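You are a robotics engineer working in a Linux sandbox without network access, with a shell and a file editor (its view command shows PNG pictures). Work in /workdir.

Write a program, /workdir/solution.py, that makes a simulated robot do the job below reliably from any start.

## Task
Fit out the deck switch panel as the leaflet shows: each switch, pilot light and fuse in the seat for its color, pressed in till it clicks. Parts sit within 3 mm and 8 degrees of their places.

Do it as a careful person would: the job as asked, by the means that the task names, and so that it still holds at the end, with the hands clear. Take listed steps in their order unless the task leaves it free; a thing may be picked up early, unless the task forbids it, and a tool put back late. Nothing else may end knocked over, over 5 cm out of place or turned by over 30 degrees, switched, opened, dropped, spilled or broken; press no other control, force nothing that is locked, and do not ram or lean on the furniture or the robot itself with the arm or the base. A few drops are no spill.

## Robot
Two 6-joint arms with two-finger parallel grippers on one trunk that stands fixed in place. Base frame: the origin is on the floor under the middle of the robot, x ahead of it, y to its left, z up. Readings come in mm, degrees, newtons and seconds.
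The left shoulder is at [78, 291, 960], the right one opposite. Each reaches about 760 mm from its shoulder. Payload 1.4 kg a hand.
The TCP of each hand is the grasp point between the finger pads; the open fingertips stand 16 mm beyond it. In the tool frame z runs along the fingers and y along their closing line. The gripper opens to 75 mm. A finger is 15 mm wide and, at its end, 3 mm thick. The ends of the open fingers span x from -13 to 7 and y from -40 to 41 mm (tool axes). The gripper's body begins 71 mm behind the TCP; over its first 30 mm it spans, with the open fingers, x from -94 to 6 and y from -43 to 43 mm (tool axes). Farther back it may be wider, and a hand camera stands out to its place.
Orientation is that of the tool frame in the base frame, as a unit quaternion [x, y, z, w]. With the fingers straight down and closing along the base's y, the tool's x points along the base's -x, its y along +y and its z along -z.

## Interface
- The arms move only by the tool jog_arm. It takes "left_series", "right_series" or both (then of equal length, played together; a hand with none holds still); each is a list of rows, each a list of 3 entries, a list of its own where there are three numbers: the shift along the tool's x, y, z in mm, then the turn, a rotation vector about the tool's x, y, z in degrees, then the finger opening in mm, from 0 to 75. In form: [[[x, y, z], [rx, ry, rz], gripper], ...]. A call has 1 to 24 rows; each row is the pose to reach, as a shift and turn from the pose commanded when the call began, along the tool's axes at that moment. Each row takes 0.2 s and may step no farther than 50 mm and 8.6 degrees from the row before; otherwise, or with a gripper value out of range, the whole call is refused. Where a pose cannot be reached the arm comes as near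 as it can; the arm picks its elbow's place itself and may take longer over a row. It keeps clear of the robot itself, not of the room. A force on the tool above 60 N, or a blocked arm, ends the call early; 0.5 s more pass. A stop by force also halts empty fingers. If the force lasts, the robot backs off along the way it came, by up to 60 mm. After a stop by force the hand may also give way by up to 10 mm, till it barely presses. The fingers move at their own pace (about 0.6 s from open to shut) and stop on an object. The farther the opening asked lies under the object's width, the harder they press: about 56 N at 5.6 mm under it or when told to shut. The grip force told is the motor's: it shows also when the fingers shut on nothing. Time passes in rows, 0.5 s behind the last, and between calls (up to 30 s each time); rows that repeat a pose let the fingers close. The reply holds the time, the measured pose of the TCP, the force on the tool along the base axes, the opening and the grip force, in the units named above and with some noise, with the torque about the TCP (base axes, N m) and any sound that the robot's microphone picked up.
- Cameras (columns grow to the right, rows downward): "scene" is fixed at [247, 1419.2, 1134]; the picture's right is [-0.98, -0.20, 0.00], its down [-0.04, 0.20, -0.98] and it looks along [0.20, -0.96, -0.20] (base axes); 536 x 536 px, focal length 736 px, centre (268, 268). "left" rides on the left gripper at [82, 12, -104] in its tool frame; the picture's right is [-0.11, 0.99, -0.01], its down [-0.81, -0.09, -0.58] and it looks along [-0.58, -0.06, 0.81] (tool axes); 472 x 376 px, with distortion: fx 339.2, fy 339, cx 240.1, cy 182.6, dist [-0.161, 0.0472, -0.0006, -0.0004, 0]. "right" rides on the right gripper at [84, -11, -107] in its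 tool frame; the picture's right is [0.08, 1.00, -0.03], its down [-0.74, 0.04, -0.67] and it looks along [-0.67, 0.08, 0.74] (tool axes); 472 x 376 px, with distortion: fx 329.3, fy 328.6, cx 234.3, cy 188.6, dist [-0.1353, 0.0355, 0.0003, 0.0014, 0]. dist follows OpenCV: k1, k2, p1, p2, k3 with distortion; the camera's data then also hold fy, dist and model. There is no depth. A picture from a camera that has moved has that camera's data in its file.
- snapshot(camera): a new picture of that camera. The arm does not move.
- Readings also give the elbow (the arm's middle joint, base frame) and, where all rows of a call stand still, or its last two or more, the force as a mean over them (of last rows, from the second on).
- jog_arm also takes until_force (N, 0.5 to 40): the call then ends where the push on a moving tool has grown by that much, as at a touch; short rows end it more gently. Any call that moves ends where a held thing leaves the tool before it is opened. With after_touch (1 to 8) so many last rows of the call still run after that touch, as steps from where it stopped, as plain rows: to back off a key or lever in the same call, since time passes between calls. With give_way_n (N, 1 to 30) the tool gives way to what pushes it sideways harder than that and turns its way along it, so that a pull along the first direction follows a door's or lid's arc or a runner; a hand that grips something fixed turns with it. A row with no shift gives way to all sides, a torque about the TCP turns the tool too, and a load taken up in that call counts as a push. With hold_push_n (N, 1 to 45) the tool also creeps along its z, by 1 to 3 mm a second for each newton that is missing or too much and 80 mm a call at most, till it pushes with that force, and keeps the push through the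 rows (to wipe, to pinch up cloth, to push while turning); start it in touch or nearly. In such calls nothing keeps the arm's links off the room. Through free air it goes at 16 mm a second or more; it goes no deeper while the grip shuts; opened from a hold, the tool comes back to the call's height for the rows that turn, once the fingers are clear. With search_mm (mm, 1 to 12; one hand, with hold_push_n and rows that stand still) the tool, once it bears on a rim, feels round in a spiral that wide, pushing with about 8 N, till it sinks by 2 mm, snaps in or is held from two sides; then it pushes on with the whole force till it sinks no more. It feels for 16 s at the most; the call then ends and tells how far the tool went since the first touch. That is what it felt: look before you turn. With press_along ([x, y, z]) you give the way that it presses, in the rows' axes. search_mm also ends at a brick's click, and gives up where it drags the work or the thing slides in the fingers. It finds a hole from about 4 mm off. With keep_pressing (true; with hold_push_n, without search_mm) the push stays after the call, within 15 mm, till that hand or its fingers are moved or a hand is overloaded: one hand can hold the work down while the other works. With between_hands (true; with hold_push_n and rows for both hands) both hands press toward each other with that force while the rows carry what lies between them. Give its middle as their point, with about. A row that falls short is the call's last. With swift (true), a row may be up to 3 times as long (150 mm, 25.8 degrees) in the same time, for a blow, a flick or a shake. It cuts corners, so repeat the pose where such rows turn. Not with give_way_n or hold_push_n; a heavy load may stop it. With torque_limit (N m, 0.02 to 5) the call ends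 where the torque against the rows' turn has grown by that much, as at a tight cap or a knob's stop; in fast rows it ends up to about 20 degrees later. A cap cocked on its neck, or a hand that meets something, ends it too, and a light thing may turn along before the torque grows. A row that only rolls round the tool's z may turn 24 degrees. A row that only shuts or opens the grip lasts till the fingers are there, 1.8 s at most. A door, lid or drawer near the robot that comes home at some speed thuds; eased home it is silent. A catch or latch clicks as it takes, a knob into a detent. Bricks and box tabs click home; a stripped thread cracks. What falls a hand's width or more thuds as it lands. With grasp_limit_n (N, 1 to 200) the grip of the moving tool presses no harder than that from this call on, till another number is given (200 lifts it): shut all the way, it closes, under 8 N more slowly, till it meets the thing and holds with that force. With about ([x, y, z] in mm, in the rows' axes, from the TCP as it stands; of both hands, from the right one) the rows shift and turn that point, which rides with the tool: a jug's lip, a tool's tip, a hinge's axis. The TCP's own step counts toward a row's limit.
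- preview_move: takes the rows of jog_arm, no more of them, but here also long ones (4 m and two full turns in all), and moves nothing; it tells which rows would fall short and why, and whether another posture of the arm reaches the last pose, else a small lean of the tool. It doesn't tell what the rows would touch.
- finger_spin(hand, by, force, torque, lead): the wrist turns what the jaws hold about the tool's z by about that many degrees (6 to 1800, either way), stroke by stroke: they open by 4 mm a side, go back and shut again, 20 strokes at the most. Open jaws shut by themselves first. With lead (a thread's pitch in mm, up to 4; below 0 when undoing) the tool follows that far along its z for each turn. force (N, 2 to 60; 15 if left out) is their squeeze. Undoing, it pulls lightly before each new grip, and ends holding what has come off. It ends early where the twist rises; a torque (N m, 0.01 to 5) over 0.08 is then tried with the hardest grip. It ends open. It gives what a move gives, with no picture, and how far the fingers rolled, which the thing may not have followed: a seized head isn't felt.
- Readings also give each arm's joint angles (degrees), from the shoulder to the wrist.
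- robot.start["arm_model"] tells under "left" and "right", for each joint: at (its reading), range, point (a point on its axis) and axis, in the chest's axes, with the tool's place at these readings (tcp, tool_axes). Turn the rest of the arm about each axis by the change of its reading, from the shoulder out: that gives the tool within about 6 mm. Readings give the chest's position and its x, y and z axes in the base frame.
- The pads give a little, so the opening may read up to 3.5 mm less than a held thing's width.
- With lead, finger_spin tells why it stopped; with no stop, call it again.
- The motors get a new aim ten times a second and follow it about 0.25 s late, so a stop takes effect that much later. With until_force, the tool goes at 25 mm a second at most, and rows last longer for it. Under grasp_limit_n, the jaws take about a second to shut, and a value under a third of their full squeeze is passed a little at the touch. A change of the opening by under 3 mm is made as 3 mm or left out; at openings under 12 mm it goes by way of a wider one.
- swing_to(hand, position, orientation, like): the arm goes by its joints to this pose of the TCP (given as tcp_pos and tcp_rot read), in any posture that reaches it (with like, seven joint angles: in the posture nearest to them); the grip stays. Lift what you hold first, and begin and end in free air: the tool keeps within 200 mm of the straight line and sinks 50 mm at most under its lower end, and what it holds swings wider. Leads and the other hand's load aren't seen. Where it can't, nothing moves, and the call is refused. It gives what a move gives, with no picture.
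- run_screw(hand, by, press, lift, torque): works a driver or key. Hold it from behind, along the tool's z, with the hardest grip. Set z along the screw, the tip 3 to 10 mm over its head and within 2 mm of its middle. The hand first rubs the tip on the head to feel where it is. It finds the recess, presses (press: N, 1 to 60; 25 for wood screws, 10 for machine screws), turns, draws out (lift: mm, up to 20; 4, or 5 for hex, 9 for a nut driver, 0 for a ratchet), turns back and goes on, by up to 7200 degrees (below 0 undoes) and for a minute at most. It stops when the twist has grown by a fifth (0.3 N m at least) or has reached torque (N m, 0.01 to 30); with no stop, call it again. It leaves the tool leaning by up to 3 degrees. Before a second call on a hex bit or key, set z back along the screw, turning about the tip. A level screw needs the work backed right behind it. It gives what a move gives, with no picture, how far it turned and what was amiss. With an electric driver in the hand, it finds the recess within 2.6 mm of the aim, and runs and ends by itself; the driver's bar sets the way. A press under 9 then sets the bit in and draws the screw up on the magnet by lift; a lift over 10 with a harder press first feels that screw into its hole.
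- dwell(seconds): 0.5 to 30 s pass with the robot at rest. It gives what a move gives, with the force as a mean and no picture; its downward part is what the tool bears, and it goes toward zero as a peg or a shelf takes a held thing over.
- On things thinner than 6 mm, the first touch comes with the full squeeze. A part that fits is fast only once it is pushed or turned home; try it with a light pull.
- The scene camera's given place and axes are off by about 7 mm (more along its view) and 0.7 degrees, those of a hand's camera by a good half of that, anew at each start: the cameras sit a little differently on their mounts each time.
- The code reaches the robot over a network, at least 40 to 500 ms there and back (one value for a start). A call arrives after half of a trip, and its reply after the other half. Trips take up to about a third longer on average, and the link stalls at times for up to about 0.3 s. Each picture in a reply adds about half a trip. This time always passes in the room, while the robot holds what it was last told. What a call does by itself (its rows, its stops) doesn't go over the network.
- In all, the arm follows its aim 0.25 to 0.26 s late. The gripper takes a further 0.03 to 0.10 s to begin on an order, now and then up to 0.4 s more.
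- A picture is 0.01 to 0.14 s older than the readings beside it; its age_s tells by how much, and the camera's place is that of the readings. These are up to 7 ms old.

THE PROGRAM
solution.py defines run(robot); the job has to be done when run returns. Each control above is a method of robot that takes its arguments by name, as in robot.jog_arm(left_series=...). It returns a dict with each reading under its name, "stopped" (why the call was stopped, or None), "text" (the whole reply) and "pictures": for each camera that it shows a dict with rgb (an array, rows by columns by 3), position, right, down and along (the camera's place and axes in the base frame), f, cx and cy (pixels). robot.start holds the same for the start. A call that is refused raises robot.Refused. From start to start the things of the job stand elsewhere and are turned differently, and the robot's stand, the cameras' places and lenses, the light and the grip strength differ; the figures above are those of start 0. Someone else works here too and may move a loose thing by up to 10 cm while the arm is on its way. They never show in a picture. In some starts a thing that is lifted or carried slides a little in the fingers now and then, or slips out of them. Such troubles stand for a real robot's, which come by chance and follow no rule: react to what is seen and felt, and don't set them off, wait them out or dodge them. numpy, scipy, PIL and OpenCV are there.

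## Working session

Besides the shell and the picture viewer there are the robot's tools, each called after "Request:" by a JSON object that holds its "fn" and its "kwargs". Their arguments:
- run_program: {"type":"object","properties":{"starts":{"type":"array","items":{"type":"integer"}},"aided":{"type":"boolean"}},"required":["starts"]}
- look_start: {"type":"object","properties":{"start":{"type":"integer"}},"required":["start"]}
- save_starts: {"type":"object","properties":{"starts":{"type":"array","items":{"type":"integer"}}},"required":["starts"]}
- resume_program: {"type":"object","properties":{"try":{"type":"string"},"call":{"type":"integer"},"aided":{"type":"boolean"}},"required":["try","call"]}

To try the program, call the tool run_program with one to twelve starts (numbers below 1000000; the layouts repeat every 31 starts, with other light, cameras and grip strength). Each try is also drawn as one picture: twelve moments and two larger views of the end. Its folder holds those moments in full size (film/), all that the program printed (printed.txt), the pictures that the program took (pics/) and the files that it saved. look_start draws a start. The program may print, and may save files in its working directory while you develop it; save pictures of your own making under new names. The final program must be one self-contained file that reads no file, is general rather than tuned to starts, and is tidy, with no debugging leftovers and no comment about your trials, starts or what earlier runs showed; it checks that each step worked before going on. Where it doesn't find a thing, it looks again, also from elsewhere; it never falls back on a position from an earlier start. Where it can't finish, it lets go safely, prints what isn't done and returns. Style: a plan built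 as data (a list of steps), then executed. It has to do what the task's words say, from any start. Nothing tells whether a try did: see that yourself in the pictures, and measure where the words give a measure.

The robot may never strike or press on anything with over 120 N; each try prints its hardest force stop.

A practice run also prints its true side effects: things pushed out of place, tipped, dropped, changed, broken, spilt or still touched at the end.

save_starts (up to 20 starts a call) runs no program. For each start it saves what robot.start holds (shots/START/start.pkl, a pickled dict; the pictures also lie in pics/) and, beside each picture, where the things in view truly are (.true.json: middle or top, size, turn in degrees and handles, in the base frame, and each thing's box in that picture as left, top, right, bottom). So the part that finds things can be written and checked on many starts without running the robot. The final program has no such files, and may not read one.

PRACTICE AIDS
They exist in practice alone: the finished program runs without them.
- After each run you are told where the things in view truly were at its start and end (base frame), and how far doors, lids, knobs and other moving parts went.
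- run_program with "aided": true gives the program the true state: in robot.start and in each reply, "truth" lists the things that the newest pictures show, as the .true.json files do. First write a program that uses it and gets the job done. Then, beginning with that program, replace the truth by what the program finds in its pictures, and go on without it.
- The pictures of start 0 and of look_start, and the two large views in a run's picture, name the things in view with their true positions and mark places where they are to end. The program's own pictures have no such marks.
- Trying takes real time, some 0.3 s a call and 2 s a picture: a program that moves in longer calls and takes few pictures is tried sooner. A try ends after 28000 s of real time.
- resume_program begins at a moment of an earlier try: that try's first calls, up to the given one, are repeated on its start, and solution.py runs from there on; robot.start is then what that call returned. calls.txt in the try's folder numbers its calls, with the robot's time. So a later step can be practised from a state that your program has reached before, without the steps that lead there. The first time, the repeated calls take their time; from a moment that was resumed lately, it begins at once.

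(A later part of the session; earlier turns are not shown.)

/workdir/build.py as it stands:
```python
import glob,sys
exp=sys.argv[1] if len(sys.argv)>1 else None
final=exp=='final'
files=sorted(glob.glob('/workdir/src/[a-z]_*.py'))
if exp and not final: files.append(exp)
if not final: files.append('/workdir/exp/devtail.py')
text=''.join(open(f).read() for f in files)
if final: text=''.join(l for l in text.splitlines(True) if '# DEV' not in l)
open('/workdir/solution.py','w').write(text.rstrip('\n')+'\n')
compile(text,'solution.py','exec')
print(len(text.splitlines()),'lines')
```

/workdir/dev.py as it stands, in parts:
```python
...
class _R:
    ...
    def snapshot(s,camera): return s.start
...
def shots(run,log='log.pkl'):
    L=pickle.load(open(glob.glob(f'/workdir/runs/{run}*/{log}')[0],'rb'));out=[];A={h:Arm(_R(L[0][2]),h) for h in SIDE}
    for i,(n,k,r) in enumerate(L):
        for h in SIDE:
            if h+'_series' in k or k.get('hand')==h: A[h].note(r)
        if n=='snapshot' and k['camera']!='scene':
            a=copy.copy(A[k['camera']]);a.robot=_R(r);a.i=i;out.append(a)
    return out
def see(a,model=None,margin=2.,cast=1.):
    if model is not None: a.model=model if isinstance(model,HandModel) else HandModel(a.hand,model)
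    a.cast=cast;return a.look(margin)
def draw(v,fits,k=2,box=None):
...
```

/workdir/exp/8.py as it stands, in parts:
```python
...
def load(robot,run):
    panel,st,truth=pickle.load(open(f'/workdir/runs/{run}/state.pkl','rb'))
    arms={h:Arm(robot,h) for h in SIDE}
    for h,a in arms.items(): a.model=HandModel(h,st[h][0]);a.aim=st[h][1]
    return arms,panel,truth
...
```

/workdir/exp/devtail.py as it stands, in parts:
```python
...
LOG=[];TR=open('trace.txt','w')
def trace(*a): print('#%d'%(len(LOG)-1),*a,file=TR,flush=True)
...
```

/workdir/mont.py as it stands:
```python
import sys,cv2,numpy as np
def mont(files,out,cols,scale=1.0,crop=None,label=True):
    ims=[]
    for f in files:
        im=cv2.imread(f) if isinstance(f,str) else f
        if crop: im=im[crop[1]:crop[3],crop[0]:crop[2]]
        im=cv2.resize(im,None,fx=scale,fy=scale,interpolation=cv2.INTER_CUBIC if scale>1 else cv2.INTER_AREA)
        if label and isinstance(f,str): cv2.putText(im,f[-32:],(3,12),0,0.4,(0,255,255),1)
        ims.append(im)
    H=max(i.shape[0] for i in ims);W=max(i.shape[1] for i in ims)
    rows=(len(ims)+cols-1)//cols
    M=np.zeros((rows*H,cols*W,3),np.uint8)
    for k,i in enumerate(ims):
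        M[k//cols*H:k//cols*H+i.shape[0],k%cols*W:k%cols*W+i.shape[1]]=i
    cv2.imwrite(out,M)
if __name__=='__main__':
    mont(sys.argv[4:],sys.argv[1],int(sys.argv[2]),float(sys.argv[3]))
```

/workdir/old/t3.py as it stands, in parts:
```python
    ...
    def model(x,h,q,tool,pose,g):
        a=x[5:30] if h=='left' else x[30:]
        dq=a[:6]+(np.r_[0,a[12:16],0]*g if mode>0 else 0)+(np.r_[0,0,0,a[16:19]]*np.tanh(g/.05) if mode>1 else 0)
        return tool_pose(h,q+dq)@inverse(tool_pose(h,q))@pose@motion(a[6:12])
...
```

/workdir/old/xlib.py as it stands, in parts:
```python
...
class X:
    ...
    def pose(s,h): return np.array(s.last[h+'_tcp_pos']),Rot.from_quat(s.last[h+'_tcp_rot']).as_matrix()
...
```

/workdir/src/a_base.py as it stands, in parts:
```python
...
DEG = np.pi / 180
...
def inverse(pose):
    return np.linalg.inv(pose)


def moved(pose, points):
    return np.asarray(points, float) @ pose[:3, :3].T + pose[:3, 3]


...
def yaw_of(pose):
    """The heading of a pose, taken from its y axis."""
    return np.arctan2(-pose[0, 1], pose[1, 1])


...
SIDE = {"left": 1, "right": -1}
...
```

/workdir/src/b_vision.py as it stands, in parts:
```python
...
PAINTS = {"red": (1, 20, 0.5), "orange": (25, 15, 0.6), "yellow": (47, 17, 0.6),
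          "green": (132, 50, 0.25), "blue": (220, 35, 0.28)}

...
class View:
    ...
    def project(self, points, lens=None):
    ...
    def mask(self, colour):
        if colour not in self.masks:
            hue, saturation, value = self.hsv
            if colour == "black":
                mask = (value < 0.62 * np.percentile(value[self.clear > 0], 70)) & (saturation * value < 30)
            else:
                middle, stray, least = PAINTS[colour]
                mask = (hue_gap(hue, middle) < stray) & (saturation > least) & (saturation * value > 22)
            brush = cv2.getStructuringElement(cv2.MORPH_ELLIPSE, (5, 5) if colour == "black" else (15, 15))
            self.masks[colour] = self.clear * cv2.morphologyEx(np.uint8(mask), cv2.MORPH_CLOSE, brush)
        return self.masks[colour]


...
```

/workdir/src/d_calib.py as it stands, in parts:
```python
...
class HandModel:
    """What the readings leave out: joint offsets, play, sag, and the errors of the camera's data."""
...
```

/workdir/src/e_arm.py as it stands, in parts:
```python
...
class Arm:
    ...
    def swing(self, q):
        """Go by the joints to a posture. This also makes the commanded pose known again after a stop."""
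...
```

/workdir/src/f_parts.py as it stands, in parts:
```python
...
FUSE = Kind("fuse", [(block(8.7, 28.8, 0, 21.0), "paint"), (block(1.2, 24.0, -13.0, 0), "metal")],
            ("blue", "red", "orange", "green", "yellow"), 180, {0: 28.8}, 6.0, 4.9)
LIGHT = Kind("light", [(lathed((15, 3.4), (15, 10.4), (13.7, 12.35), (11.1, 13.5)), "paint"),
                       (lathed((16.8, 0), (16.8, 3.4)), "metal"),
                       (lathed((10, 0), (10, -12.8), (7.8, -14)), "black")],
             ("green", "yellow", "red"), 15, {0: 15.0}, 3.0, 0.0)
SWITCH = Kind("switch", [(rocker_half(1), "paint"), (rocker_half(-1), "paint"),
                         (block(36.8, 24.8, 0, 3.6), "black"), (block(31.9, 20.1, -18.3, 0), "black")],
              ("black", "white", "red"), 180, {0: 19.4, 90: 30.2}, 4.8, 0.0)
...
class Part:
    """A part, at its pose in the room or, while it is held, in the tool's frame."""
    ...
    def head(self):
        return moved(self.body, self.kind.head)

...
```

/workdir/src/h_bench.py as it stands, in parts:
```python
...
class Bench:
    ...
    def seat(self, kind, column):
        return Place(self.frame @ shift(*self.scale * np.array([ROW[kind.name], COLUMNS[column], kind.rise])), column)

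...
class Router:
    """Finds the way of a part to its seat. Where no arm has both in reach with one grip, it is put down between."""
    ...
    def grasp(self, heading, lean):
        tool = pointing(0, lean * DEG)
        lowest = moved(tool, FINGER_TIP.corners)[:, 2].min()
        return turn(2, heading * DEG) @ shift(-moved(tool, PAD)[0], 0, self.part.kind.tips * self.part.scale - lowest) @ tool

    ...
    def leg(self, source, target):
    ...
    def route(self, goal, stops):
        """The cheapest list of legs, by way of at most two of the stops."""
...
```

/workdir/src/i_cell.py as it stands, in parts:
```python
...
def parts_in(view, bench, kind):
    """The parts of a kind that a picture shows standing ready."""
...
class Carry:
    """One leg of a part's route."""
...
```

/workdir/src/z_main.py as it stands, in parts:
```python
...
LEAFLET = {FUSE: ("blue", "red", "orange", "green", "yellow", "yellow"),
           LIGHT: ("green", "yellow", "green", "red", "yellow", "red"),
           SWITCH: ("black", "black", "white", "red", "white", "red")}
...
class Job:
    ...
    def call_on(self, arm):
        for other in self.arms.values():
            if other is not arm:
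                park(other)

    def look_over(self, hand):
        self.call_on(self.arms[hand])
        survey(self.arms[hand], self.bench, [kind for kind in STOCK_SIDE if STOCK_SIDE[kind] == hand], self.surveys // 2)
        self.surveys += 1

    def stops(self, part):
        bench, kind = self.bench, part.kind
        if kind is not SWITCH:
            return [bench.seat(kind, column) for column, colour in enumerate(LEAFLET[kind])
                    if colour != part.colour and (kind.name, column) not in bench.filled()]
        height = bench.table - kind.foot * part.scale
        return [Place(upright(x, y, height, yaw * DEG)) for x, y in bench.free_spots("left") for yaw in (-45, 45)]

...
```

```bash
cd /workdir && python - <<'E'
p='src/b_vision.py';s=open(p).read()
s=s.replace('''"green": (132, 50, 0.25), "blue": (220, 35, 0.28)}''','''"green": (132, 50, 0.22), "blue": (235, 48, 0.16)}''')
s=s.replace('''(saturation > least) & (saturation * value > 22)''','''(saturation * np.minimum(value / 45, 1) > least)''')
open(p,'w').write(s)
E
cat > t30.py <<'E'
exec(open('dev.py').read())
panel,st,_=pickle.load(open('runs/021_start5/state.pkl','rb'))
bench=Bench(panel)
for a in shots('021'):
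    if a.i>108 and a.hand=='right':
        v=see(a,st['right'][0],3,st['right'][2])
        print(a.i,[(p.colour,p.pose[:2,3].round(),round(float(p.merit),2)) for p in parts_in(v,bench,FUSE) if p.colour in ('blue','green')])
E
python t30.py; python build.py
```

```text
127 []
129 [('green', array([ 565., -324.]), 0.8)]
131 [('green', array([ 565., -324.]), 0.8)]
133 [('green', array([ 565., -324.]), 0.78)]
136 [('green', array([ 565., -325.]), 0.85)]
138 [('blue', array([ 538., -174.]), 0.66), ('green', array([ 565., -325.]), 0.77)]
140 [('blue', array([ 538., -174.]), 0.69), ('green', array([ 565., -325.]), 0.76)]
142 [('blue', array([ 538., -175.]), 0.69), ('green', array([ 565., -325.]), 0.75)]
145 []
147 [('blue', array([ 538., -175.]), 0.73)]
149 [('blue', array([ 536., -175.]), 0.64)]
151 []
1473 lines
```

Request:
{"fn": "run_program", "kwargs": {"starts": [5]}}

```text
start 5: the program ran to its end; ended at 777 s after 447 calls; force stops 0; side effects: sp lamp2 is still touched; picture: runs/022_start5/film.png
truly, at the start (base frame, mm): rocker switch middle [335.0, 312.0, 760.0], turned 57.0 degrees; pilot light middle [423.0, -326.0, 762.0], turned -153.0 degrees; fuse middle [539.0, -176.0, 766.0], turned -60.0 degrees; rocker switch middle [353.0, 151.0, 760.0], turned 80.0 degrees; pilot light middle [387.0, -264.0, 762.0], turned 177.0 degrees; fuse middle [611.0, -299.0, 766.0], turned 120.0 degrees; rocker switch middle [497.0, 363.0, 760.0], turned -115.0 degrees; pilot light middle [432.0, -238.0, 762.0], turned 0.0 degrees; fuse middle [530.0, -264.0, 766.0], turned -60.0 degrees; rocker switch middle [584.0, 391.0, 760.0], turned -68.0 degrees; pilot light middle [504.0, -361.0, 762.0], turned -34.0 degrees; fuse middle [566.0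, -325.0, 766.0], turned 120.0 degrees; pilot light middle [468.0, -299.0, 762.0], turned -17.0 degrees; fuse middle [494.0, -202.0, 766.0], turned 120.0 degrees; rocker switch middle [596.0, 468.0, 760.0], turned -117.0 degrees; pilot light middle [458.0, -387.0, 762.0], turned -22.0 degrees
truly, at the end (base frame, mm): rocker switch middle [335.0, 312.0, 760.0], turned 57.0 degrees; pilot light middle [423.0, -326.0, 762.0], turned -153.0 degrees; fuse middle [589.0, 168.0, 796.0], turned -90.0 degrees; rocker switch middle [353.0, 151.0, 760.0], turned 80.0 degrees; pilot light middle [387.0, -264.0, 762.0], turned 177.0 degrees; fuse middle [589.0, 124.0, 796.0], turned 90.0 degrees; pilot light middle [552.0, 168.0, 788.0], turned 44.0 degrees; fuse middle [589.0, 78.0, 796.0], turned -90.0 degrees; rocker switch middle [584.0, 391.0, 760.0], turned -68.0 degrees; pilot light middle [504.0, -361.0, 762.0], turned -34.0 degrees; fuse middle [589.0, 33.0, 796.0], turned 90.0 degrees; rocker switch middle [606.0, 305.0, 760.0], turned -95.0 degrees; pilot light middle [468.0, -299.0, 762.0], turned -17.0 degrees; fuse middle [589.0, -11.0, 796.0], turned 90.0 degrees; rocker switch middle [596.0, 468.0, 760.0], turned -117.0 degrees; pilot light middle [458.0, -387.0, 762.0], turned -22.0 degrees
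CRASH Setback('stopped in row 5 (left hand): the arm was blocked; the commanded pose is now the measured one')
real 671 s cpu 30
```

```bash
cd /workdir && grep -v found runs/022_start5/trace.txt | cut -c1-160 | head -150
```

```text
#5 search 6
#46 search 6
#84 panel [548.3  56.9 782.5   0.    1. ] 38 chi [2.6 4.1 7.6]
#117 blue fuse in seat 1 [ 537.9 -174.7  756.6] [('right', 36, 27, 4), ('left', 36, 27, 0)]
#120    part 0.97 0.85 0.1 -0.1 0.7 | 0.0 0.0 -0.9
#122    part 0.91 0.90 -0.1 -0.5 0.5 | 0.0 -0.0 -0.4
#124    part 0.90 0.73 -0.3 0.2 0.1 | -0.0 -0.0 0.1
#128    part 0.82 0.71 -0.0 -0.0 -0.0 | -0.0 -0.0 0.1
#128   at part 3 -0.4 0.0 -0.6 | -0.4 -0.0 -0.2
#131    held 0.90 w 26.9 0.1 0.0 0.8 | 0.2 -0.2 -0.1
#135    held 0.95 w 26.9 0.0 -0.0 0.9 | 0.3 -0.3 -0.1
#135    panel 0.95 150 0.0 0.5 0.1 | -0.0 -0.0 0.0
#137    held 1.00 w 26.9 -0.1 -0.0 0.9 | 0.3 -0.4 -0.1
#137    panel 0.99 181 -0.2 0.2 0.4 | -0.0 -0.1 -0.0
#147   hover 0 9 -0.1 -0.2 15.9 | 0.5 -0.5 0.1
#148    down -0.3 -0.3 9.6 | 0.1 -0.1 -0.1 [-2.5 -1.5  0.3]
#149    push 6 -2.3 -0.6 -0.3 | -0.0 0.6 0.1 [-0.5 -0.9  1.6] False
#150    lowered -1.1 -0.2 1.2 | -0.0 -0.1 -0.1 [ 2.1  1.5 -0.5]
#151    push 3 -1.0 0.2 -0.0 | 0.1 -0.2 0.0 [-0.2  0.3  3.8] False
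#152    push 0 -0.7 -0.0 2.5 | -0.0 -0.2 0.0 [1.5 0.5 0.4] False
#155 blue fuse in seat 1 [586.4 -10.2 787.2] [('left', 36, 27, 0)]
#161    panel 0.98 291 0.1 0.3 -0.3 | 0.0 -0.0 0.0
#161    part 0.99 0.91 0.4 0.4 0.0 | 0.1 -0.2 -0.2
#163    panel 0.97 216 0.5 0.2 -0.0 | 0.0 -0.1 0.0
#163    part 0.96 0.91 0.5 -0.1 0.3 | 0.1 -0.1 -0.3
#165    panel 0.99 258 0.5 0.7 0.2 | 0.1 -0.1 0.1
#165    part 0.94 0.90 0.1 0.6 0.2 | 0.0 -0.0 0.6
#170    panel 0.95 254 0.4 -0.0 0.0 | -0.0 -0.0 0.0
#170    part 0.99 0.90 -0.3 -0.7 -0.1 | 0.1 -0.0 0.6
#170   at part 4 0.9 0.3 -0.1 | -0.2 -0.0 -0.6
#173    held 0.98 w 26.9 -0.8 -0.0 0.3 | 0.0 -0.1 -0.0
#177    held 1.00 w 26.9 -0.9 -0.0 0.4 | 0.0 -0.2 -0.0
#177    panel 0.98 196 -0.0 0.6 -0.3 | 0.0 -0.0 0.0
#179    held 0.98 w 26.9 -1.0 -0.0 0.3 | 0.1 -0.2 -0.0
#179    panel 0.98 204 -0.3 0.4 -0.5 | 0.0 -0.0 0.1
#180   hover 0 1 -0.2 0.2 15.0 | 0.2 0.2 -0.0
#181    down -0.0 -0.1 9.2 | 0.1 0.0 -0.1 [-1.1  0.6  1.2]
#182    push 6 -1.2 -0.2 5.3 | 0.0 0.3 -0.0 [0.9 0.  2.6] False
#183    lowered -0.1 -0.5 4.7 | 0.0 -0.2 0.0 [-1.2 -0.8  3.8]
#184    push 3 -0.9 -0.5 4.0 | -0.0 -0.1 0.1 [-0.9  0.4  5. ] False
#185    push 9 -2.2 -0.7 -1.8 | -0.1 0.3 -0.0 [ 2.5 -1.9  7. ] True
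#185   PRESSED fuse 12 True
#186    push 0 -0.2 -0.5 1.3 | 0.0 -0.1 0.1 [-0.3  0.9 -0.7] True
#189 red fuse in seat 2 [ 611.  -298.3  756.3] [('right', 36, 27, 4), ('left', 36, 27, 1)]
#193    part 0.99 0.87 -0.2 0.2 0.9 | 0.0 0.0 0.2
#195    part 0.95 0.88 -0.4 0.0 0.3 | 0.0 0.0 0.0
#197    part 0.69 0.67 -0.3 -0.3 0.1 | 0.0 -0.0 0.0
#200    part 0.77 0.67 0.4 -0.7 -0.2 | 0.0 0.0 -0.0
#200   at part 2 -0.1 0.5 0.8 | -0.1 -0.5 0.3
#203    held 0.93 w 26.9 -0.4 0.0 -0.0 | 0.1 0.4 -0.0
#207    held 0.98 w 26.9 -0.5 0.0 0.1 | 0.1 0.3 -0.1
#207    panel 0.95 163 -0.2 0.2 0.2 | -0.0 -0.1 -0.0
#209    held 0.98 w 26.9 -0.6 -0.0 0.3 | 0.1 0.2 -0.1
#209    panel 0.99 182 0.1 0.2 0.2 | -0.1 -0.1 -0.0
#215   hover 0 6 -0.3 -0.3 14.8 | -0.0 0.1 -0.1
#216    down -0.8 -0.5 7.0 | 0.1 0.1 -0.2 [ 0.2  1.  -0.5]
#217    lowered -0.6 -0.7 0.8 | 0.1 -0.1 -0.0 [ 2.4 -0.1  2.2]
#218    push 3 -1.4 -0.8 0.3 | 0.0 0.1 0.1 [-0.3 -0.1  3. ] False
#219    push 0 -0.6 -0.4 1.0 | 0.1 -0.1 0.0 [0.9 0.7 0.3] False
#222 red fuse in seat 2 [586.4 -10.2 787.2] [('left', 36, 27, 1)]
#228    panel 0.98 285 0.2 0.6 -0.1 | 0.0 -0.0 0.0
#228    part 0.95 0.77 0.6 0.5 0.3 | 0.4 -0.2 0.3
#230    panel 0.99 218 0.9 -0.0 0.2 | 0.0 -0.1 0.0
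#230    part 0.91 0.81 0.7 -0.6 0.3 | 0.2 -0.2 0.5
#232    panel 0.95 252 0.1 -0.6 -0.0 | 0.0 -0.1 0.1
#232    part 0.95 0.81 -0.8 -0.6 -0.1 | -0.1 -0.1 0.6
#243    panel 0.98 258 0.6 -0.7 0.3 | -0.0 -0.1 0.1
#243    part 0.99 0.79 0.4 -0.1 0.5 | -0.2 -0.0 -0.2
#243   at part 9 -0.5 -0.6 -0.3 | 0.4 -0.6 0.4
#246    held 0.97 w 27.2 0.8 0.0 1.0 | 0.1 0.5 -0.1
#250    held 0.97 w 27.0 0.6 0.0 1.0 | 0.2 0.4 -0.1
#250    panel 0.98 212 0.0 0.7 -0.3 | 0.0 -0.0 0.1
#252    held 0.97 w 27.0 0.5 0.0 1.1 | 0.3 0.4 -0.1
#252    panel 0.97 235 -0.0 0.1 -0.3 | 0.0 -0.1 0.1
#255   hover 0 3 0.2 0.3 14.6 | 0.1 -0.1 -0.0
#256    down -0.0 0.1 11.0 | -0.1 -0.3 -0.1 [-0.6  0.6  1.9]
#257    push 6 -1.2 0.1 6.8 | -0.1 0.1 0.0 [0.7 0.4 2.9] False
#258    lowered 0.0 0.5 6.7 | -0.0 -0.4 0.2 [-2.2  0.7  2.3]
#259    push 3 -0.6 0.4 5.7 | -0.1 -0.2 0.2 [-2.   0.6  3.7] False
#260    push 9 -1.9 0.5 0.9 | -0.1 0.2 0.2 [ 0.9 -0.5  8. ] False
#261    push 12 -3.8 0.9 -4.3 | 0.1 0.8 0.1 [ 0.1 -0.2 11. ] True
#261   PRESSED fuse 15 True
#262    push 0 0.2 0.7 1.0 | 0.1 -0.2 0.3 [-1.6  0.3  2.9] True
#265 orange fuse in seat 3 [ 528.3 -263.4  757.3] [('right', 52, 27, 2)]
#269    part 0.97 0.89 0.5 -0.4 0.3 | -0.0 -0.0 1.5
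#271    part 0.88 0.93 -0.2 -0.1 0.0 | 0.0 -0.0 -0.3
#273    part 0.71 0.53 -0.3 0.1 0.1 | 0.0 0.0 -0.0
#276    part 0.88 0.55 0.1 -0.1 0.0 | 0.0 0.0 -0.1
#276   at part 2 -0.6 0.6 0.1 | -1.0 -0.1 -0.1
#279    held 0.95 w 26.9 0.0 0.2 -0.1 | 0.2 -0.3 -0.0
#284    held 0.98 w 26.9 0.0 0.0 -0.2 | 0.3 -0.3 -0.0
#284    panel 1.00 124 0.1 0.2 0.2 | -0.0 -0.0 -0.0
#286    held 0.98 w 26.9 -0.2 -0.1 -0.1 | 0.3 -0.3 -0.0
#286    panel 0.98 176 0.2 0.3 0.2 | -0.0 -0.0 -0.0
#296   hover 0 9 -0.6 -0.2 14.8 | 0.3 -0.9 0.0
#297    down -1.4 -0.4 10.0 | 0.2 0.3 -0.0 [-4.  -3.5  0.4]
#298    push 6 -3.4 -0.8 3.5 | 0.2 0.6 0.3 [2.  2.5 5. ] False
#299    lowered -2.6 -0.4 4.8 | 0.1 -0.7 -0.4 [0.9 0.1 1.9]
#300    push 3 -3.2 0.1 3.7 | 0.0 -0.4 -0.1 [-0.5 -3.5  2.6] False
#301    push 9 -5.8 1.2 -1.0 | 0.2 0.3 0.6 [1.2 0.3 7.2] False
#302    push 12 -6.6 -0.3 -3.8 | -0.2 0.7 0.5 [ 1.1 -0.1 11.4] True
#302   PRESSED fuse 15 True
#303    push 0 -3.2 0.9 0.9 | 0.3 -0.2 0.1 [1.6 2.2 1.9] True
#306 green fuse in seat 4 [ 565.1 -324.3  757.2] [('right', 44, 27, 3)]
#309    part 0.99 0.85 -0.1 -0.9 0.2 | 0.0 0.0 -0.2
#311    part 0.99 0.87 -0.1 -0.3 0.5 | -0.0 -0.0 -0.3
#313    part 0.94 0.86 -0.1 0.1 -0.5 | 0.0 0.0 0.1
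#322    part 0.97 0.86 0.1 0.0 0.4 | 0.0 0.0 0.0
#322   at part 8 -0.4 0.0 -0.0 | -1.0 0.2 -0.3
#325    held 0.83 w 26.9 0.4 -0.0 0.1 | 0.1 -0.9 -0.0
#330    held 0.71 w 26.9 0.5 -0.1 -0.1 | 0.2 -0.8 -0.1
#330    panel 0.98 170 0.6 0.3 0.4 | 0.0 -0.1 -0.0
#332    held 0.86 w 26.9 0.6 -0.1 -0.2 | 0.2 -0.3 -0.1
#332    panel 1.00 183 -0.2 0.2 0.4 | -0.0 -0.1 -0.0
#334   hover 0 2 0.0 -0.1 15.1 | 0.1 0.4 -0.3
#335    down -0.6 -0.7 8.9 | -0.2 -0.2 0.1 [0.7 1.2 2. ]
#336    push 6 -2.5 0.3 5.0 | 0.1 0.5 0.4 [ 1.3 -0.4  3.5] False
#337    lowered -0.9 -0.7 6.0 | -0.2 -0.7 -0.3 [-0.2  1.   3.3]
#338    push 3 -1.7 -0.4 4.2 | -0.2 -0.5 0.0 [0.5 0.6 5.1] False
#339    push 9 -3.7 0.6 -2.2 | -0.2 0.3 0.5 [ 0.  -0.7  6.8] True
#339   PRESSED fuse 12 True
#340    push 0 -1.5 0.9 0.5 | -0.1 -0.2 0.2 [-0.1  0.1  0.5] True
#343 yellow fuse in seat 5 [ 490.7 -201.6  757. ] [('right', 36, 27, 4)]
#346    part 0.99 0.89 1.6 -0.4 0.6 | -0.0 -0.0 -0.0
#348    part 0.90 0.86 0.4 0.2 0.2 | 0.0 0.0 -0.0
#350    part 0.95 0.86 -0.4 -0.4 -0.1 | 0.0 -0.0 -0.1
#352    part 0.91 0.86 -0.0 -0.1 0.3 | 0.0 -0.0 -0.2
#352   at part 1 -0.6 -0.2 -0.2 | -0.0 0.1 -0.0
#355    held 0.88 w 26.9 0.6 -0.2 0.2 | 0.0 -0.1 -0.0
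#359    held 0.98 w 26.9 0.6 -0.2 0.2 | 0.0 -0.1 -0.0
#359    panel 0.97 93 -0.1 -0.0 0.1 | -0.0 -0.0 0.0
#361    held 1.00 w 26.9 0.6 -0.2 0.2 | 0.0 -0.1 -0.0
#361    panel 1.00 114 -0.0 -0.6 0.2 | -0.0 -0.1 -0.0
#363   hover 0 2 -0.3 -0.2 15.1 | 0.1 -0.2 -0.1
#364    down 1.6 1.3 12.5 | 0.4 -0.6 0.0 [-3.5 -2.6  0.8]
#365    push 6 -1.5 0.2 5.6 | -0.1 0.6 0.2 [-0.8 -1.3  3. ] False
#366    lowered -0.8 0.7 6.9 | 0.1 -0.7 -0.2 [1.  1.6 1.7]
#367    push 3 -1.5 0.9 5.7 | 0.1 -0.4 0.0 [-0.6 -1.2  2.9] False
#368    push 9 -2.6 0.8 -1.3 | -0.2 0.2 0.2 [-1.7 -1.7  8. ] True
#368   PRESSED fuse 12 True
#369    push 0 -0.6 1.1 1.2 | -0.2 -0.3 -0.0 [-2.1 -0.6  1.1] True
#372 yellow fuse in seat 6 [ 574.  -236.4  757.1] [('right', 30, 27, 5)]
#375    part 0.97 0.90 -0.7 -1.0 1.0 | 0.0 0.0 0.2
#377    part 0.82 0.92 0.4 0.2 -0.2 | 0.0 0.0 -0.4
#379    part 0.86 0.86 0.0 0.3 0.1 | 0.0 0.0 0.1
#387    part 0.86 0.86 0.2 -0.3 0.1 | 0.0 -0.0 0.0
#387   at part 7 -0.1 0.4 -0.5 | 0.2 -0.7 -0.3
#390    held 1.00 w 26.9 -1.0 -0.1 0.3 | 0.2 0.9 -0.1
#394    held 0.95 w 26.9 -1.0 -0.1 0.3 | 0.2 0.9 -0.1
#394    panel 0.97 70 0.1 0.0 0.4 | -0.0 -0.0 -0.0
```

View /workdir/runs/022_start5/film.png

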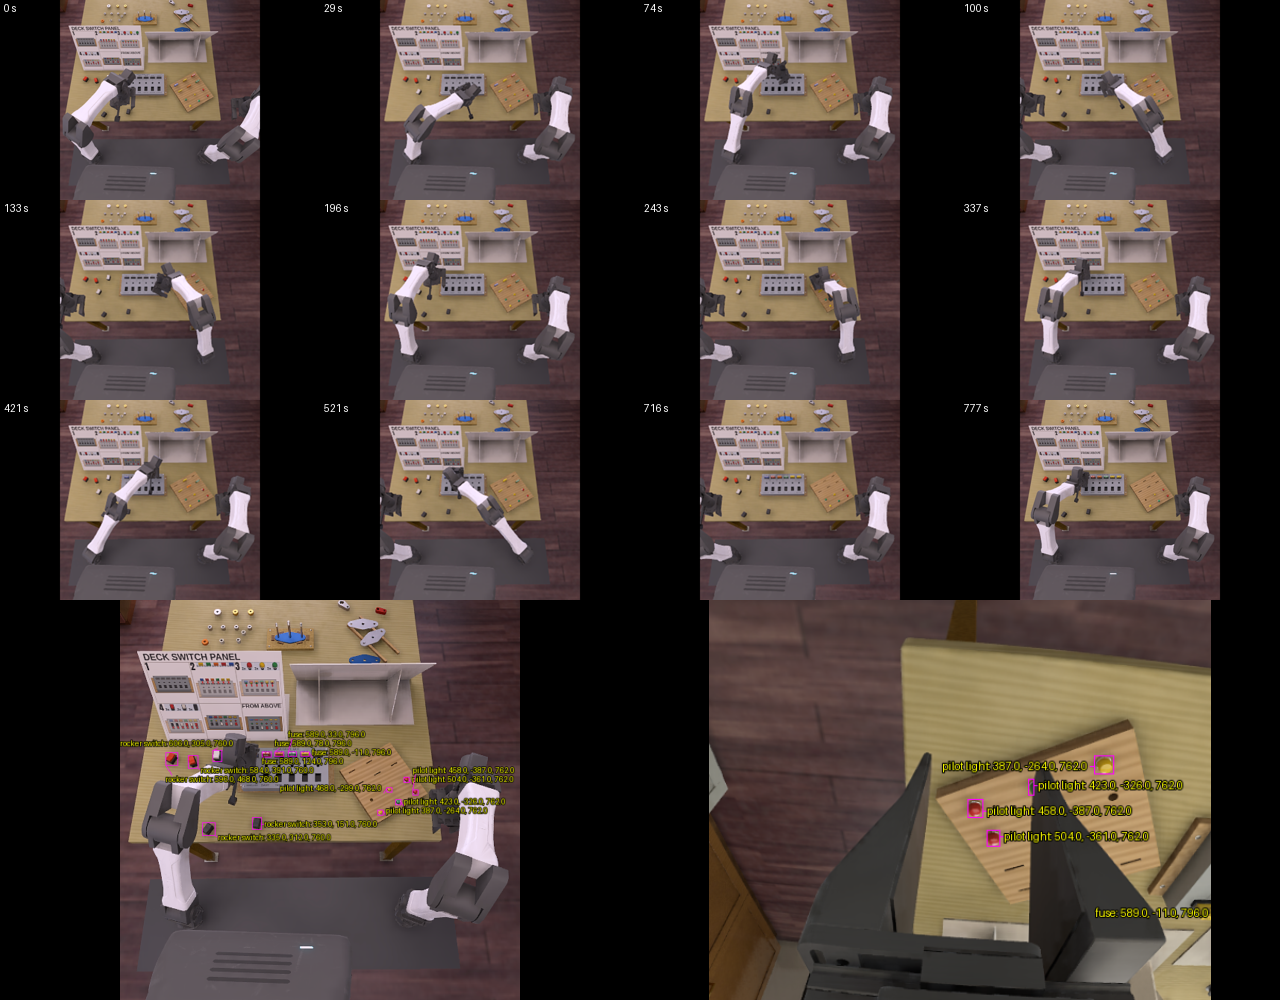

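```bash
cd /workdir && grep -v found runs/022_start5/trace.txt | cut -c1-160 | sed -n 151,200p
```

```text
#396    held 0.95 w 26.9 -1.0 -0.1 0.3 | 0.2 0.9 -0.1
#396    panel 0.96 70 -0.3 -0.0 0.2 | -0.0 -0.1 -0.0
#401   hover 0 5 -0.2 -0.0 15.5 | 0.1 0.1 -0.1
#402    down -0.6 -0.5 8.0 | 0.0 -0.1 0.1 [0.6 1.1 2.1]
#403    lowered -0.6 -0.3 7.1 | 0.1 -0.1 0.1 [-1.6 -0.7  3.5]
#404    push 3 -1.2 -0.0 4.6 | 0.1 -0.1 0.2 [0.1 0.5 4.3] False
#405    push 9 -2.5 -0.0 -1.3 | -0.0 0.3 0.5 [0.1 0.2 7.8] True
#405   PRESSED fuse 12 True
#406    push 0 -0.7 0.2 1.1 | 0.1 -0.2 0.3 [1.1 0.7 2.3] True
#409 green light in seat 1 [ 430.6 -237.7  756.8] [('left', 40, 14, 0)]
#415    part 0.93 0.85 1.8 -1.3 -0.4 | 0.0 0.0 -0.0
#417    part 0.95 0.84 -0.4 -0.6 0.2 | 0.0 0.0 -0.1
#419    part 0.98 0.76 0.2 0.3 0.6 | 0.0 0.0 -0.0
#423    part 0.95 0.76 -1.0 -0.8 0.4 | 0.0 0.0 -0.0
#423   at part 3 1.0 0.5 -1.0 | -0.1 -0.1 0.0
#426    held 0.89 w 14.7 -0.4 0.0 1.2 | 0.1 0.1 -0.0
#431    held 0.87 w 14.7 -0.3 -0.2 1.1 | 0.0 0.1 -0.0
#431    panel 0.99 183 -0.2 0.1 -0.4 | -0.0 0.0 0.0
#433    held 0.91 w 14.7 -0.2 -0.3 1.0 | 0.1 0.1 -0.0
#433    panel 0.97 177 -0.2 0.3 -0.6 | -0.1 0.0 0.0
#436   hover 0 3 0.3 -0.3 16.2 | 0.3 -0.0 -0.5
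#437    down 0.2 -0.6 6.2 | -0.1 -0.2 0.1 [-0.3 -0.2  0.3]
#438    lowered 1.1 -0.6 1.2 | 0.1 -0.2 -0.1 [-1.7  0.2  0.4]
#439    push 3 0.4 -0.7 0.4 | -0.0 -0.0 -0.1 [-2.1  0.7  3. ] False
#440    push 9 -1.2 -0.3 -2.0 | 0.1 0.4 -0.1 [-1.  -0.4  8.7] False
#441    push 12 -3.2 0.2 -3.8 | 0.2 0.8 -0.1 [ 0.   1.1 10.9] False
#442    push 15 -3.7 0.6 -4.8 | 0.3 1.0 -0.0 [ 0.  -0.5 14.6] False
#443    push 18 -5.2 0.7 -6.6 | 0.3 1.3 -0.1 [ 0.7  0.  16.5] False
#444    push 21 -7.1 1.3 -8.8 | 0.4 1.6 -0.1 [ 1.6 -0.8 19.1] False
#445    push 24 -9.1 1.7 -13.4 | 0.6 2.3 -0.1 [ 2.  -1.2 21.5] False
#446    push 27 -10.1 2.0 -15.4 | 0.7 2.6 -0.1 [ 2.3 -1.9 23.1] False
#447 !! jog_arm stopped in row 5 (left hand): the arm was blocked; the commanded pose is now the measured one []
#447 !! CRASH Traceback (most recent call last):
  File "solution.py", line 1470, in run
    try: _run(Logged(robot))
         ~~~~^^^^^^^^^^^^^^^
  File "solution.py", line 1446, in run
    job.carry_out(step)
    ~~~~~~~~~~~~~^^^^^^
  File "solution.py", line 1434, in carry_out
    self.advance(step)
    ~~~~~~~~~~~~^^^^^^
  File "solution.py", line 1430, in advance
    Carry(self.bench, part, legs[0]).run(last=len(legs) == 1)
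    ~~~~~~~~~~~~~~~~~~~~~~~~~~~~~~~~~~~~^^^^^^^^^^^^^^^^^^^^^
  File "solution.py", line 1368, in run
    self.press()
    ~~~~~~~~~~^^
  File "solution.py", line 1347, in press
    self.bear_down(0, force)
```

```bash
cd /workdir && cat >> exp/devtail.py <<'E'
def checkpoint(job):
    b=job.bench
    pickle.dump((np.r_[b.frame[:3,3],yaw_of(b.frame),b.scale],{a.hand:(a.model.values,a.aim,a.cast,a.camera,a.play,a.grip) for a in job.arms.values()},
                 [dict(vars(p),kind=p.kind.name) for p in b.parts]),open('ck%d.pkl'%(len(LOG)-1),'wb'))
def resumed(robot,path):
    panel,st,parts=pickle.load(open('/workdir/runs/'+path,'rb'))
    job=Job.__new__(Job);job.robot=robot;job.arms={h:Arm(robot,h) for h in SIDE};job.bench=Bench(panel);job.surveys=0
    for h,a in job.arms.items():
        a.model=HandModel(h,st[h][0]);a.cast=st[h][2]
        if len(st[h])>3: a.aim=st[h][1];a.camera,a.play,a.grip=st[h][3:]
        else: a.swing(a.q+[0,-.03,0,0,0,0])
    K={k.name:k for k in LEAFLET}
    job.bench.parts=[Part(**dict(p,kind=K[p['kind']])) for p in parts or []]
    return job
E
cat > exp/e30.py <<'E'

PRESSES=(6,9,12,15,18,21)
def run(robot):
    job=resumed(robot,'022_start5/state.pkl')
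    for h in ('right','left'): job.look_over(h)
    checkpoint(job)
    b=job.bench
    for kind,xy,col in [(LIGHT,(432,-238),2),(LIGHT,(458,-387),3),(LIGHT,(468,-299),4),(FUSE,(574,-236),4),(SWITCH,(335,312),1),(SWITCH,(497,363),2)]:
        for _ in range(3):
            part=min((p for p in b.parts if p.kind is kind),key=lambda p:np.hypot(*(p.head[:2]-xy)))
            legs=Router(b,list(job.arms.values()),part).route(b.seat(kind,col),job.stops(part))
            trace('=====',kind.name,part.colour,xy,col,[(leg.arm.hand, round(np.arccos(-leg.grasp[2, 2]) / DEG), round(leg.width), leg.target.column) for leg in legs])
            job.call_on(legs[0].arm)
            Carry(b,part,legs[0]).run(last=len(legs)==1)
            xy=legs[0].target.pose[:2,3]
            if len(legs)==1: break
E
python build.py exp/e30.py; sed -n 115,120p runs/022_start5/calls.txt | cut -c1-100
```

```text
1503 lines
115 227.7 s snapshot
116 230.8 s jog_arm
117 230.8 s snapshot
118 234.8 s jog_arm
119 236.5 s jog_arm
120 236.6 s snapshot
```

Request:
{"fn": "resume_program", "kwargs": {"try": "022_start5", "call": 84}}

```text
start 5: the program ran to its end; ended at 175 s after 0 calls; force stops 0; side effects: none; picture: runs/023_start5/film.png
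truly, at the start (base frame, mm): rocker switch middle [335.0, 312.0, 760.0], turned 57.0 degrees; pilot light middle [423.0, -326.0, 762.0], turned -153.0 degrees; fuse middle [539.0, -176.0, 766.0], turned -60.0 degrees; rocker switch middle [353.0, 151.0, 760.0], turned 80.0 degrees; pilot light middle [387.0, -264.0, 762.0], turned 177.0 degrees; fuse middle [611.0, -299.0, 766.0], turned 120.0 degrees; rocker switch middle [497.0, 363.0, 760.0], turned -115.0 degrees; pilot light middle [432.0, -238.0, 762.0], turned 0.0 degrees; fuse middle [530.0, -264.0, 766.0], turned -60.0 degrees; rocker switch middle [584.0, 391.0, 760.0], turned -68.0 degrees; pilot light middle [504.0, -361.0, 762.0], turned -34.0 degrees; fuse middle [566.0, -325.0, 766.0], turned 120.0 degrees; pilot light middle [468.0, -299.0, 762.0], turned -17.0 degrees; fuse middle [494.0, -202.0, 766.0], turned 120.0 degrees; rocker switch middle [596.0, 468.0, 760.0], turned -117.0 degrees; pilot light middle [458.0, -387.0, 762.0], turned -22.0 degrees
truly, at the end (base frame, mm): rocker switch middle [335.0, 312.0, 760.0], turned 57.0 degrees; pilot light middle [423.0, -326.0, 762.0], turned -153.0 degrees; fuse middle [539.0, -176.0, 766.0], turned -60.0 degrees; rocker switch middle [353.0, 151.0, 760.0], turned 80.0 degrees; pilot light middle [387.0, -264.0, 762.0], turned 177.0 degrees; fuse middle [611.0, -299.0, 766.0], turned 120.0 degrees; rocker switch middle [497.0, 363.0, 760.0], turned -115.0 degrees; pilot light middle [432.0, -238.0, 762.0], turned 0.0 degrees; fuse middle [530.0, -264.0, 766.0], turned -60.0 degrees; rocker switch middle [584.0, 391.0, 760.0], turned -68.0 degrees; pilot light middle [504.0, -361.0, 762.0], turned -34.0 degrees; fuse middle [566.0, -325.0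, 766.0], turned 120.0 degrees; rocker switch middle [606.0, 305.0, 760.0], turned -95.0 degrees; pilot light middle [468.0, -299.0, 762.0], turned -17.0 degrees; fuse middle [494.0, -202.0, 766.0], turned 120.0 degrees; rocker switch middle [596.0, 468.0, 760.0], turned -117.0 degrees
CRASH KeyError('left')
real 0 s cpu 0
```

```bash
cd /workdir && python - <<'E'
p='exp/devtail.py';s=open(p).read()
s=s.replace("    job=Job.__new__(Job);","    robot.start=dict(robot.dwell(seconds=0.5),pictures={h:robot.snapshot(camera=h)['pictures'][h] for h in SIDE});LOG[0]=('start',{},robot.start)\n    job=Job.__new__(Job);")
open(p,'w').write(s)
E
python build.py exp/e30.py
```

```text
1504 lines
```

Request:
{"fn": "resume_program", "kwargs": {"try": "022_start5", "call": 84}}

```text
start 5: the program ran to its end; ended at 391 s after 133 calls; force stops 0; side effects: none; picture: runs/024_start5/film.png
truly, at the start (base frame, mm): rocker switch middle [335.0, 312.0, 760.0], turned 57.0 degrees; pilot light middle [423.0, -326.0, 762.0], turned -153.0 degrees; fuse middle [539.0, -176.0, 766.0], turned -60.0 degrees; rocker switch middle [353.0, 151.0, 760.0], turned 80.0 degrees; pilot light middle [387.0, -264.0, 762.0], turned 177.0 degrees; fuse middle [611.0, -299.0, 766.0], turned 120.0 degrees; rocker switch middle [497.0, 363.0, 760.0], turned -115.0 degrees; pilot light middle [432.0, -238.0, 762.0], turned 0.0 degrees; fuse middle [530.0, -264.0, 766.0], turned -60.0 degrees; rocker switch middle [584.0, 391.0, 760.0], turned -68.0 degrees; pilot light middle [504.0, -361.0, 762.0], turned -34.0 degrees; fuse middle [566.0, -325.0, 766.0], turned 120.0 degrees; pilot light middle [468.0, -299.0, 762.0], turned -17.0 degrees; fuse middle [494.0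, -202.0, 766.0], turned 120.0 degrees; rocker switch middle [596.0, 468.0, 760.0], turned -117.0 degrees; pilot light middle [458.0, -387.0, 762.0], turned -22.0 degrees
truly, at the end (base frame, mm): rocker switch middle [335.0, 312.0, 760.0], turned 57.0 degrees; pilot light middle [423.0, -326.0, 762.0], turned -153.0 degrees; fuse middle [540.0, -175.0, 766.0], turned -60.0 degrees; rocker switch middle [353.0, 151.0, 760.0], turned 80.0 degrees; pilot light middle [387.0, -264.0, 762.0], turned 177.0 degrees; fuse middle [611.0, -299.0, 766.0], turned 120.0 degrees; rocker switch middle [497.0, 363.0, 760.0], turned -115.0 degrees; pilot light middle [551.0, 79.0, 789.0], turned 27.0 degrees; fuse middle [530.0, -264.0, 766.0], turned -60.0 degrees; rocker switch middle [584.0, 391.0, 760.0], turned -68.0 degrees; pilot light middle [504.0, -361.0, 762.0], turned -34.0 degrees; fuse middle [566.0, -325.0, 766.0], turned 120.0 degrees; rocker switch middle [606.0, 305.0, 760.0], turned -95.0 degrees; pilot light middle [495.0, -322.0, 770.0], turned 138.0 degrees; fuse middle [494.0, -202.0, 766.0], turned 120.0 degrees; rocker switch middle [596.0, 468.0, 760.0], turned -117.0 degrees
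CRASH Setback('stopped in row 8 (right hand): the held thing left the tool; the commanded pose is now the measured one')
real 191 s cpu 14
```

```bash
cd /workdir && grep -v -e found -e '  part' -e ' panel' runs/024_start5/trace.txt | cut -c1-160
```

```text
#38 ===== light green (432, -238) 2 [('right', 36, 14, 2)]
#50   at part 3 -0.6 0.3 0.3 | 0.1 -0.4 -0.0
#53    held 0.96 w 14.2 0.8 0.5 -0.5 | 0.0 -0.0 -0.0
#58    held 0.75 w 14.2 0.6 0.4 -0.1 | 0.1 0.0 -0.0
#60    held 1.00 w 14.2 0.3 0.3 -0.0 | 0.0 0.3 -0.0
#67   hover 0 7 0.1 -0.4 15.8 | -0.0 0.2 -0.2
#68    down 0.5 0.6 7.4 | 0.3 -0.3 0.1 [1.3 0.8 0.6]
#69    lowered 1.3 1.4 6.3 | 0.4 -0.3 -0.2 [0.4 0.  0.4]
#70    push 3 0.3 0.7 0.1 | 0.0 0.2 -0.1 [-1.1 -1.   4.1] False
#71    push 6 -0.1 -0.1 -0.5 | -0.2 0.2 -0.1 [-0.5 -1.3  4.9] False
#72    push 9 -0.8 -0.7 -1.6 | -0.4 0.4 -0.1 [0.7 0.1 7.8] False
#73    push 12 -1.9 -1.3 -2.9 | -0.5 0.7 0.0 [-1.6 -0.6 11.5] False
#74    push 15 -2.9 -2.3 -4.0 | -0.9 1.1 -0.0 [-0.5 -1.2 14.7] False
#75    push 18 -3.0 -2.5 -4.9 | -1.1 1.3 -0.0 [-1.9 -1.5 18.3] False
#76    push 21 -4.9 -3.9 -7.7 | -1.2 1.5 -0.0 [ 0.4  0.2 21.5] False
#76   PRESSED light 21 False
#77    push 0 1.3 1.8 1.1 | 0.1 0.1 -0.0 [0.  0.8 1.8] False
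#80 ===== light red (458, -387) 3 [('right', 32, 14, 3)]
#90   at part 1 0.3 0.3 -0.0 | -0.1 0.2 0.2
#93    held 0.96 w 14.6 -0.7 0.4 -0.3 | -0.0 -0.2 0.0
#98    held 0.82 w 14.6 -0.6 0.4 -0.2 | 0.1 -0.0 -0.0
#100    held 0.96 w 14.6 -0.7 0.4 -0.0 | 0.1 0.2 0.0
#104   hover 0 4 0.4 0.0 16.5 | 0.4 0.2 0.0
#105    down 1.0 1.5 11.2 | 0.1 -0.4 -0.0 [0.4 0.2 0.9]
#106    push 6 -0.2 0.1 0.1 | -0.4 0.1 -0.1 [2.8 0.8 0.7] False
#107    lowered 1.5 0.5 1.2 | 0.0 -0.4 -0.1 [ 2.4  2.2 -0.1]
#108    push 3 1.0 0.3 0.0 | -0.1 -0.2 -0.1 [-1.1 -1.5  1.6] False
#109    push 6 0.3 -0.3 -0.7 | -0.2 -0.0 -0.1 [-0.7 -0.1  5.4] False
#110    push 9 -0.5 -0.1 -1.5 | -0.3 0.0 -0.0 [0.  0.4 8.6] False
#111    push 12 -1.5 -0.5 -2.4 | -0.4 0.3 0.1 [ 1.1  0.8 12.5] False
#112    push 15 -2.8 -1.4 -3.8 | -0.7 0.7 0.1 [-0.6 -1.  14.6] False
#113    push 18 -3.4 -1.5 -4.4 | -0.8 0.9 0.1 [-1.  -1.7 17.5] False
#114    push 21 -4.8 -2.5 -6.6 | -1.0 1.3 0.1 [-1.5 -1.2 22.3] False
#114   PRESSED light 21 False
#115    push 0 1.4 1.2 1.2 | -0.2 -0.1 -0.1 [-1.3 -0.7 -0.5] False
#118 ===== light yellow (468, -299) 4 [('right', 26, 14, 4)]
#129   at part 3 0.6 -0.2 0.7 | 0.2 -0.5 -0.3
#132    held 0.93 w 12.8 -0.1 0.2 -0.6 | 0.0 -0.4 -0.0
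#133 !! jog_arm stopped in row 8 (right hand): the held thing left the tool; the commanded pose is now the measured one []
#133 !! CRASH Traceback (most recent call last):
  File "solution.py", line 1486, in run
    try: _run(Logged(robot))
         ~~~~^^^^^^^^^^^^^^^
  File "solution.py", line 1460, in run
    Carry(b,part,legs[0]).run(last=len(legs)==1)
    ~~~~~~~~~~~~~~~~~~~~~~~~~^^^^^^^^^^^^^^^^^^^
  File "solution.py", line 1361, in run
    self.take()
    ~~~~~~~~~^^
  File "solution.py", line 1289, in take
    arm.move(self.aloft(arm.tool), 15)
    ~~~~~~~~^^^^^^^^^^^^^^^^^^^^^^^^^^
  File "solution.py", line 708, in move
    self.jog(self.ramp(commands[0], 2.0) + commands[1:] + commands[-1:] * 2)
    ~~~~~~~~^^^^^^^^^^^^^^^^^^^^^^^^^^^^^^^^^^^^^^^^^^^^^^^^^^^^^^^^^^^^^^^^
  File "solution.py", line 669, in jog
    raise Setback(reply["stopped"])
<run_path>.Setback: stopped in row 8 (right hand): the held thing left the tool; the commanded pose is now the measured one
```

```bash
cd /workdir && head -c 900 shots/5/pics/*right*.true.json; cat > t32.py <<'E'
exec(open('dev.py').read())
panel,st,_=pickle.load(open('runs/022_start5/state.pkl','rb'))
ims=[]
for a in shots('024'):
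    if a.i in (50,53,60,90,93,100,129,132):
        v=see(a,st['right'][0],3,st['right'][2])
        c=v.project(moved(inverse(v.pose)@v.tool,[0,0,14]))
        ims.append(draw(v,[],5,(c[0],c[1],90,90)))
cv2.imwrite('v/a.png',np.vstack([np.hstack(ims[i:i+4]) for i in (0,4)]))
E
python t32.py
```

```text
{"time_s": 0.0, "things": [{"name": "rocker switch", "centre": [335.0, 312.0, 760.0], "size": [24.0, 35.0, 31.0], "yaw": 57.0, "tilt": 0, "foot_top_z": [744.0, 776.0]}, {"name": "pilot light", "centre": [423.0, -326.0, 762.0], "size": [16.0, 16.0, 27.0], "yaw": -153.0, "tilt": 0, "foot_top_z": [749.0, 775.0], "box": [369, 167, 383, 183]}, {"name": "fuse", "centre": [539.0, -176.0, 766.0], "size": [28.0, 9.0, 33.0], "yaw": -60.0, "tilt": 0, "foot_top_z": [750.0, 782.0], "box": [436, 232, 461, 251]}, {"name": "rocker switch", "centre": [353.0, 151.0, 760.0], "size": [24.0, 35.0, 31.0], "yaw": 80.0, "tilt": 0, "foot_top_z": [744.0, 776.0]}, {"name": "pilot light", "centre": [387.0, -264.0, 762.0], "size": [16.0, 16.0, 27.0], "yaw": 177.0, "tilt": 0, "foot_top_z": [749.0, 775.0], "box": [428, 147, 444, 163]}, {"name": "fuse", "centre": [611.0, -299.0, 766.0], "size": [28.0, 9.0, 33.0], "yaw"
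```

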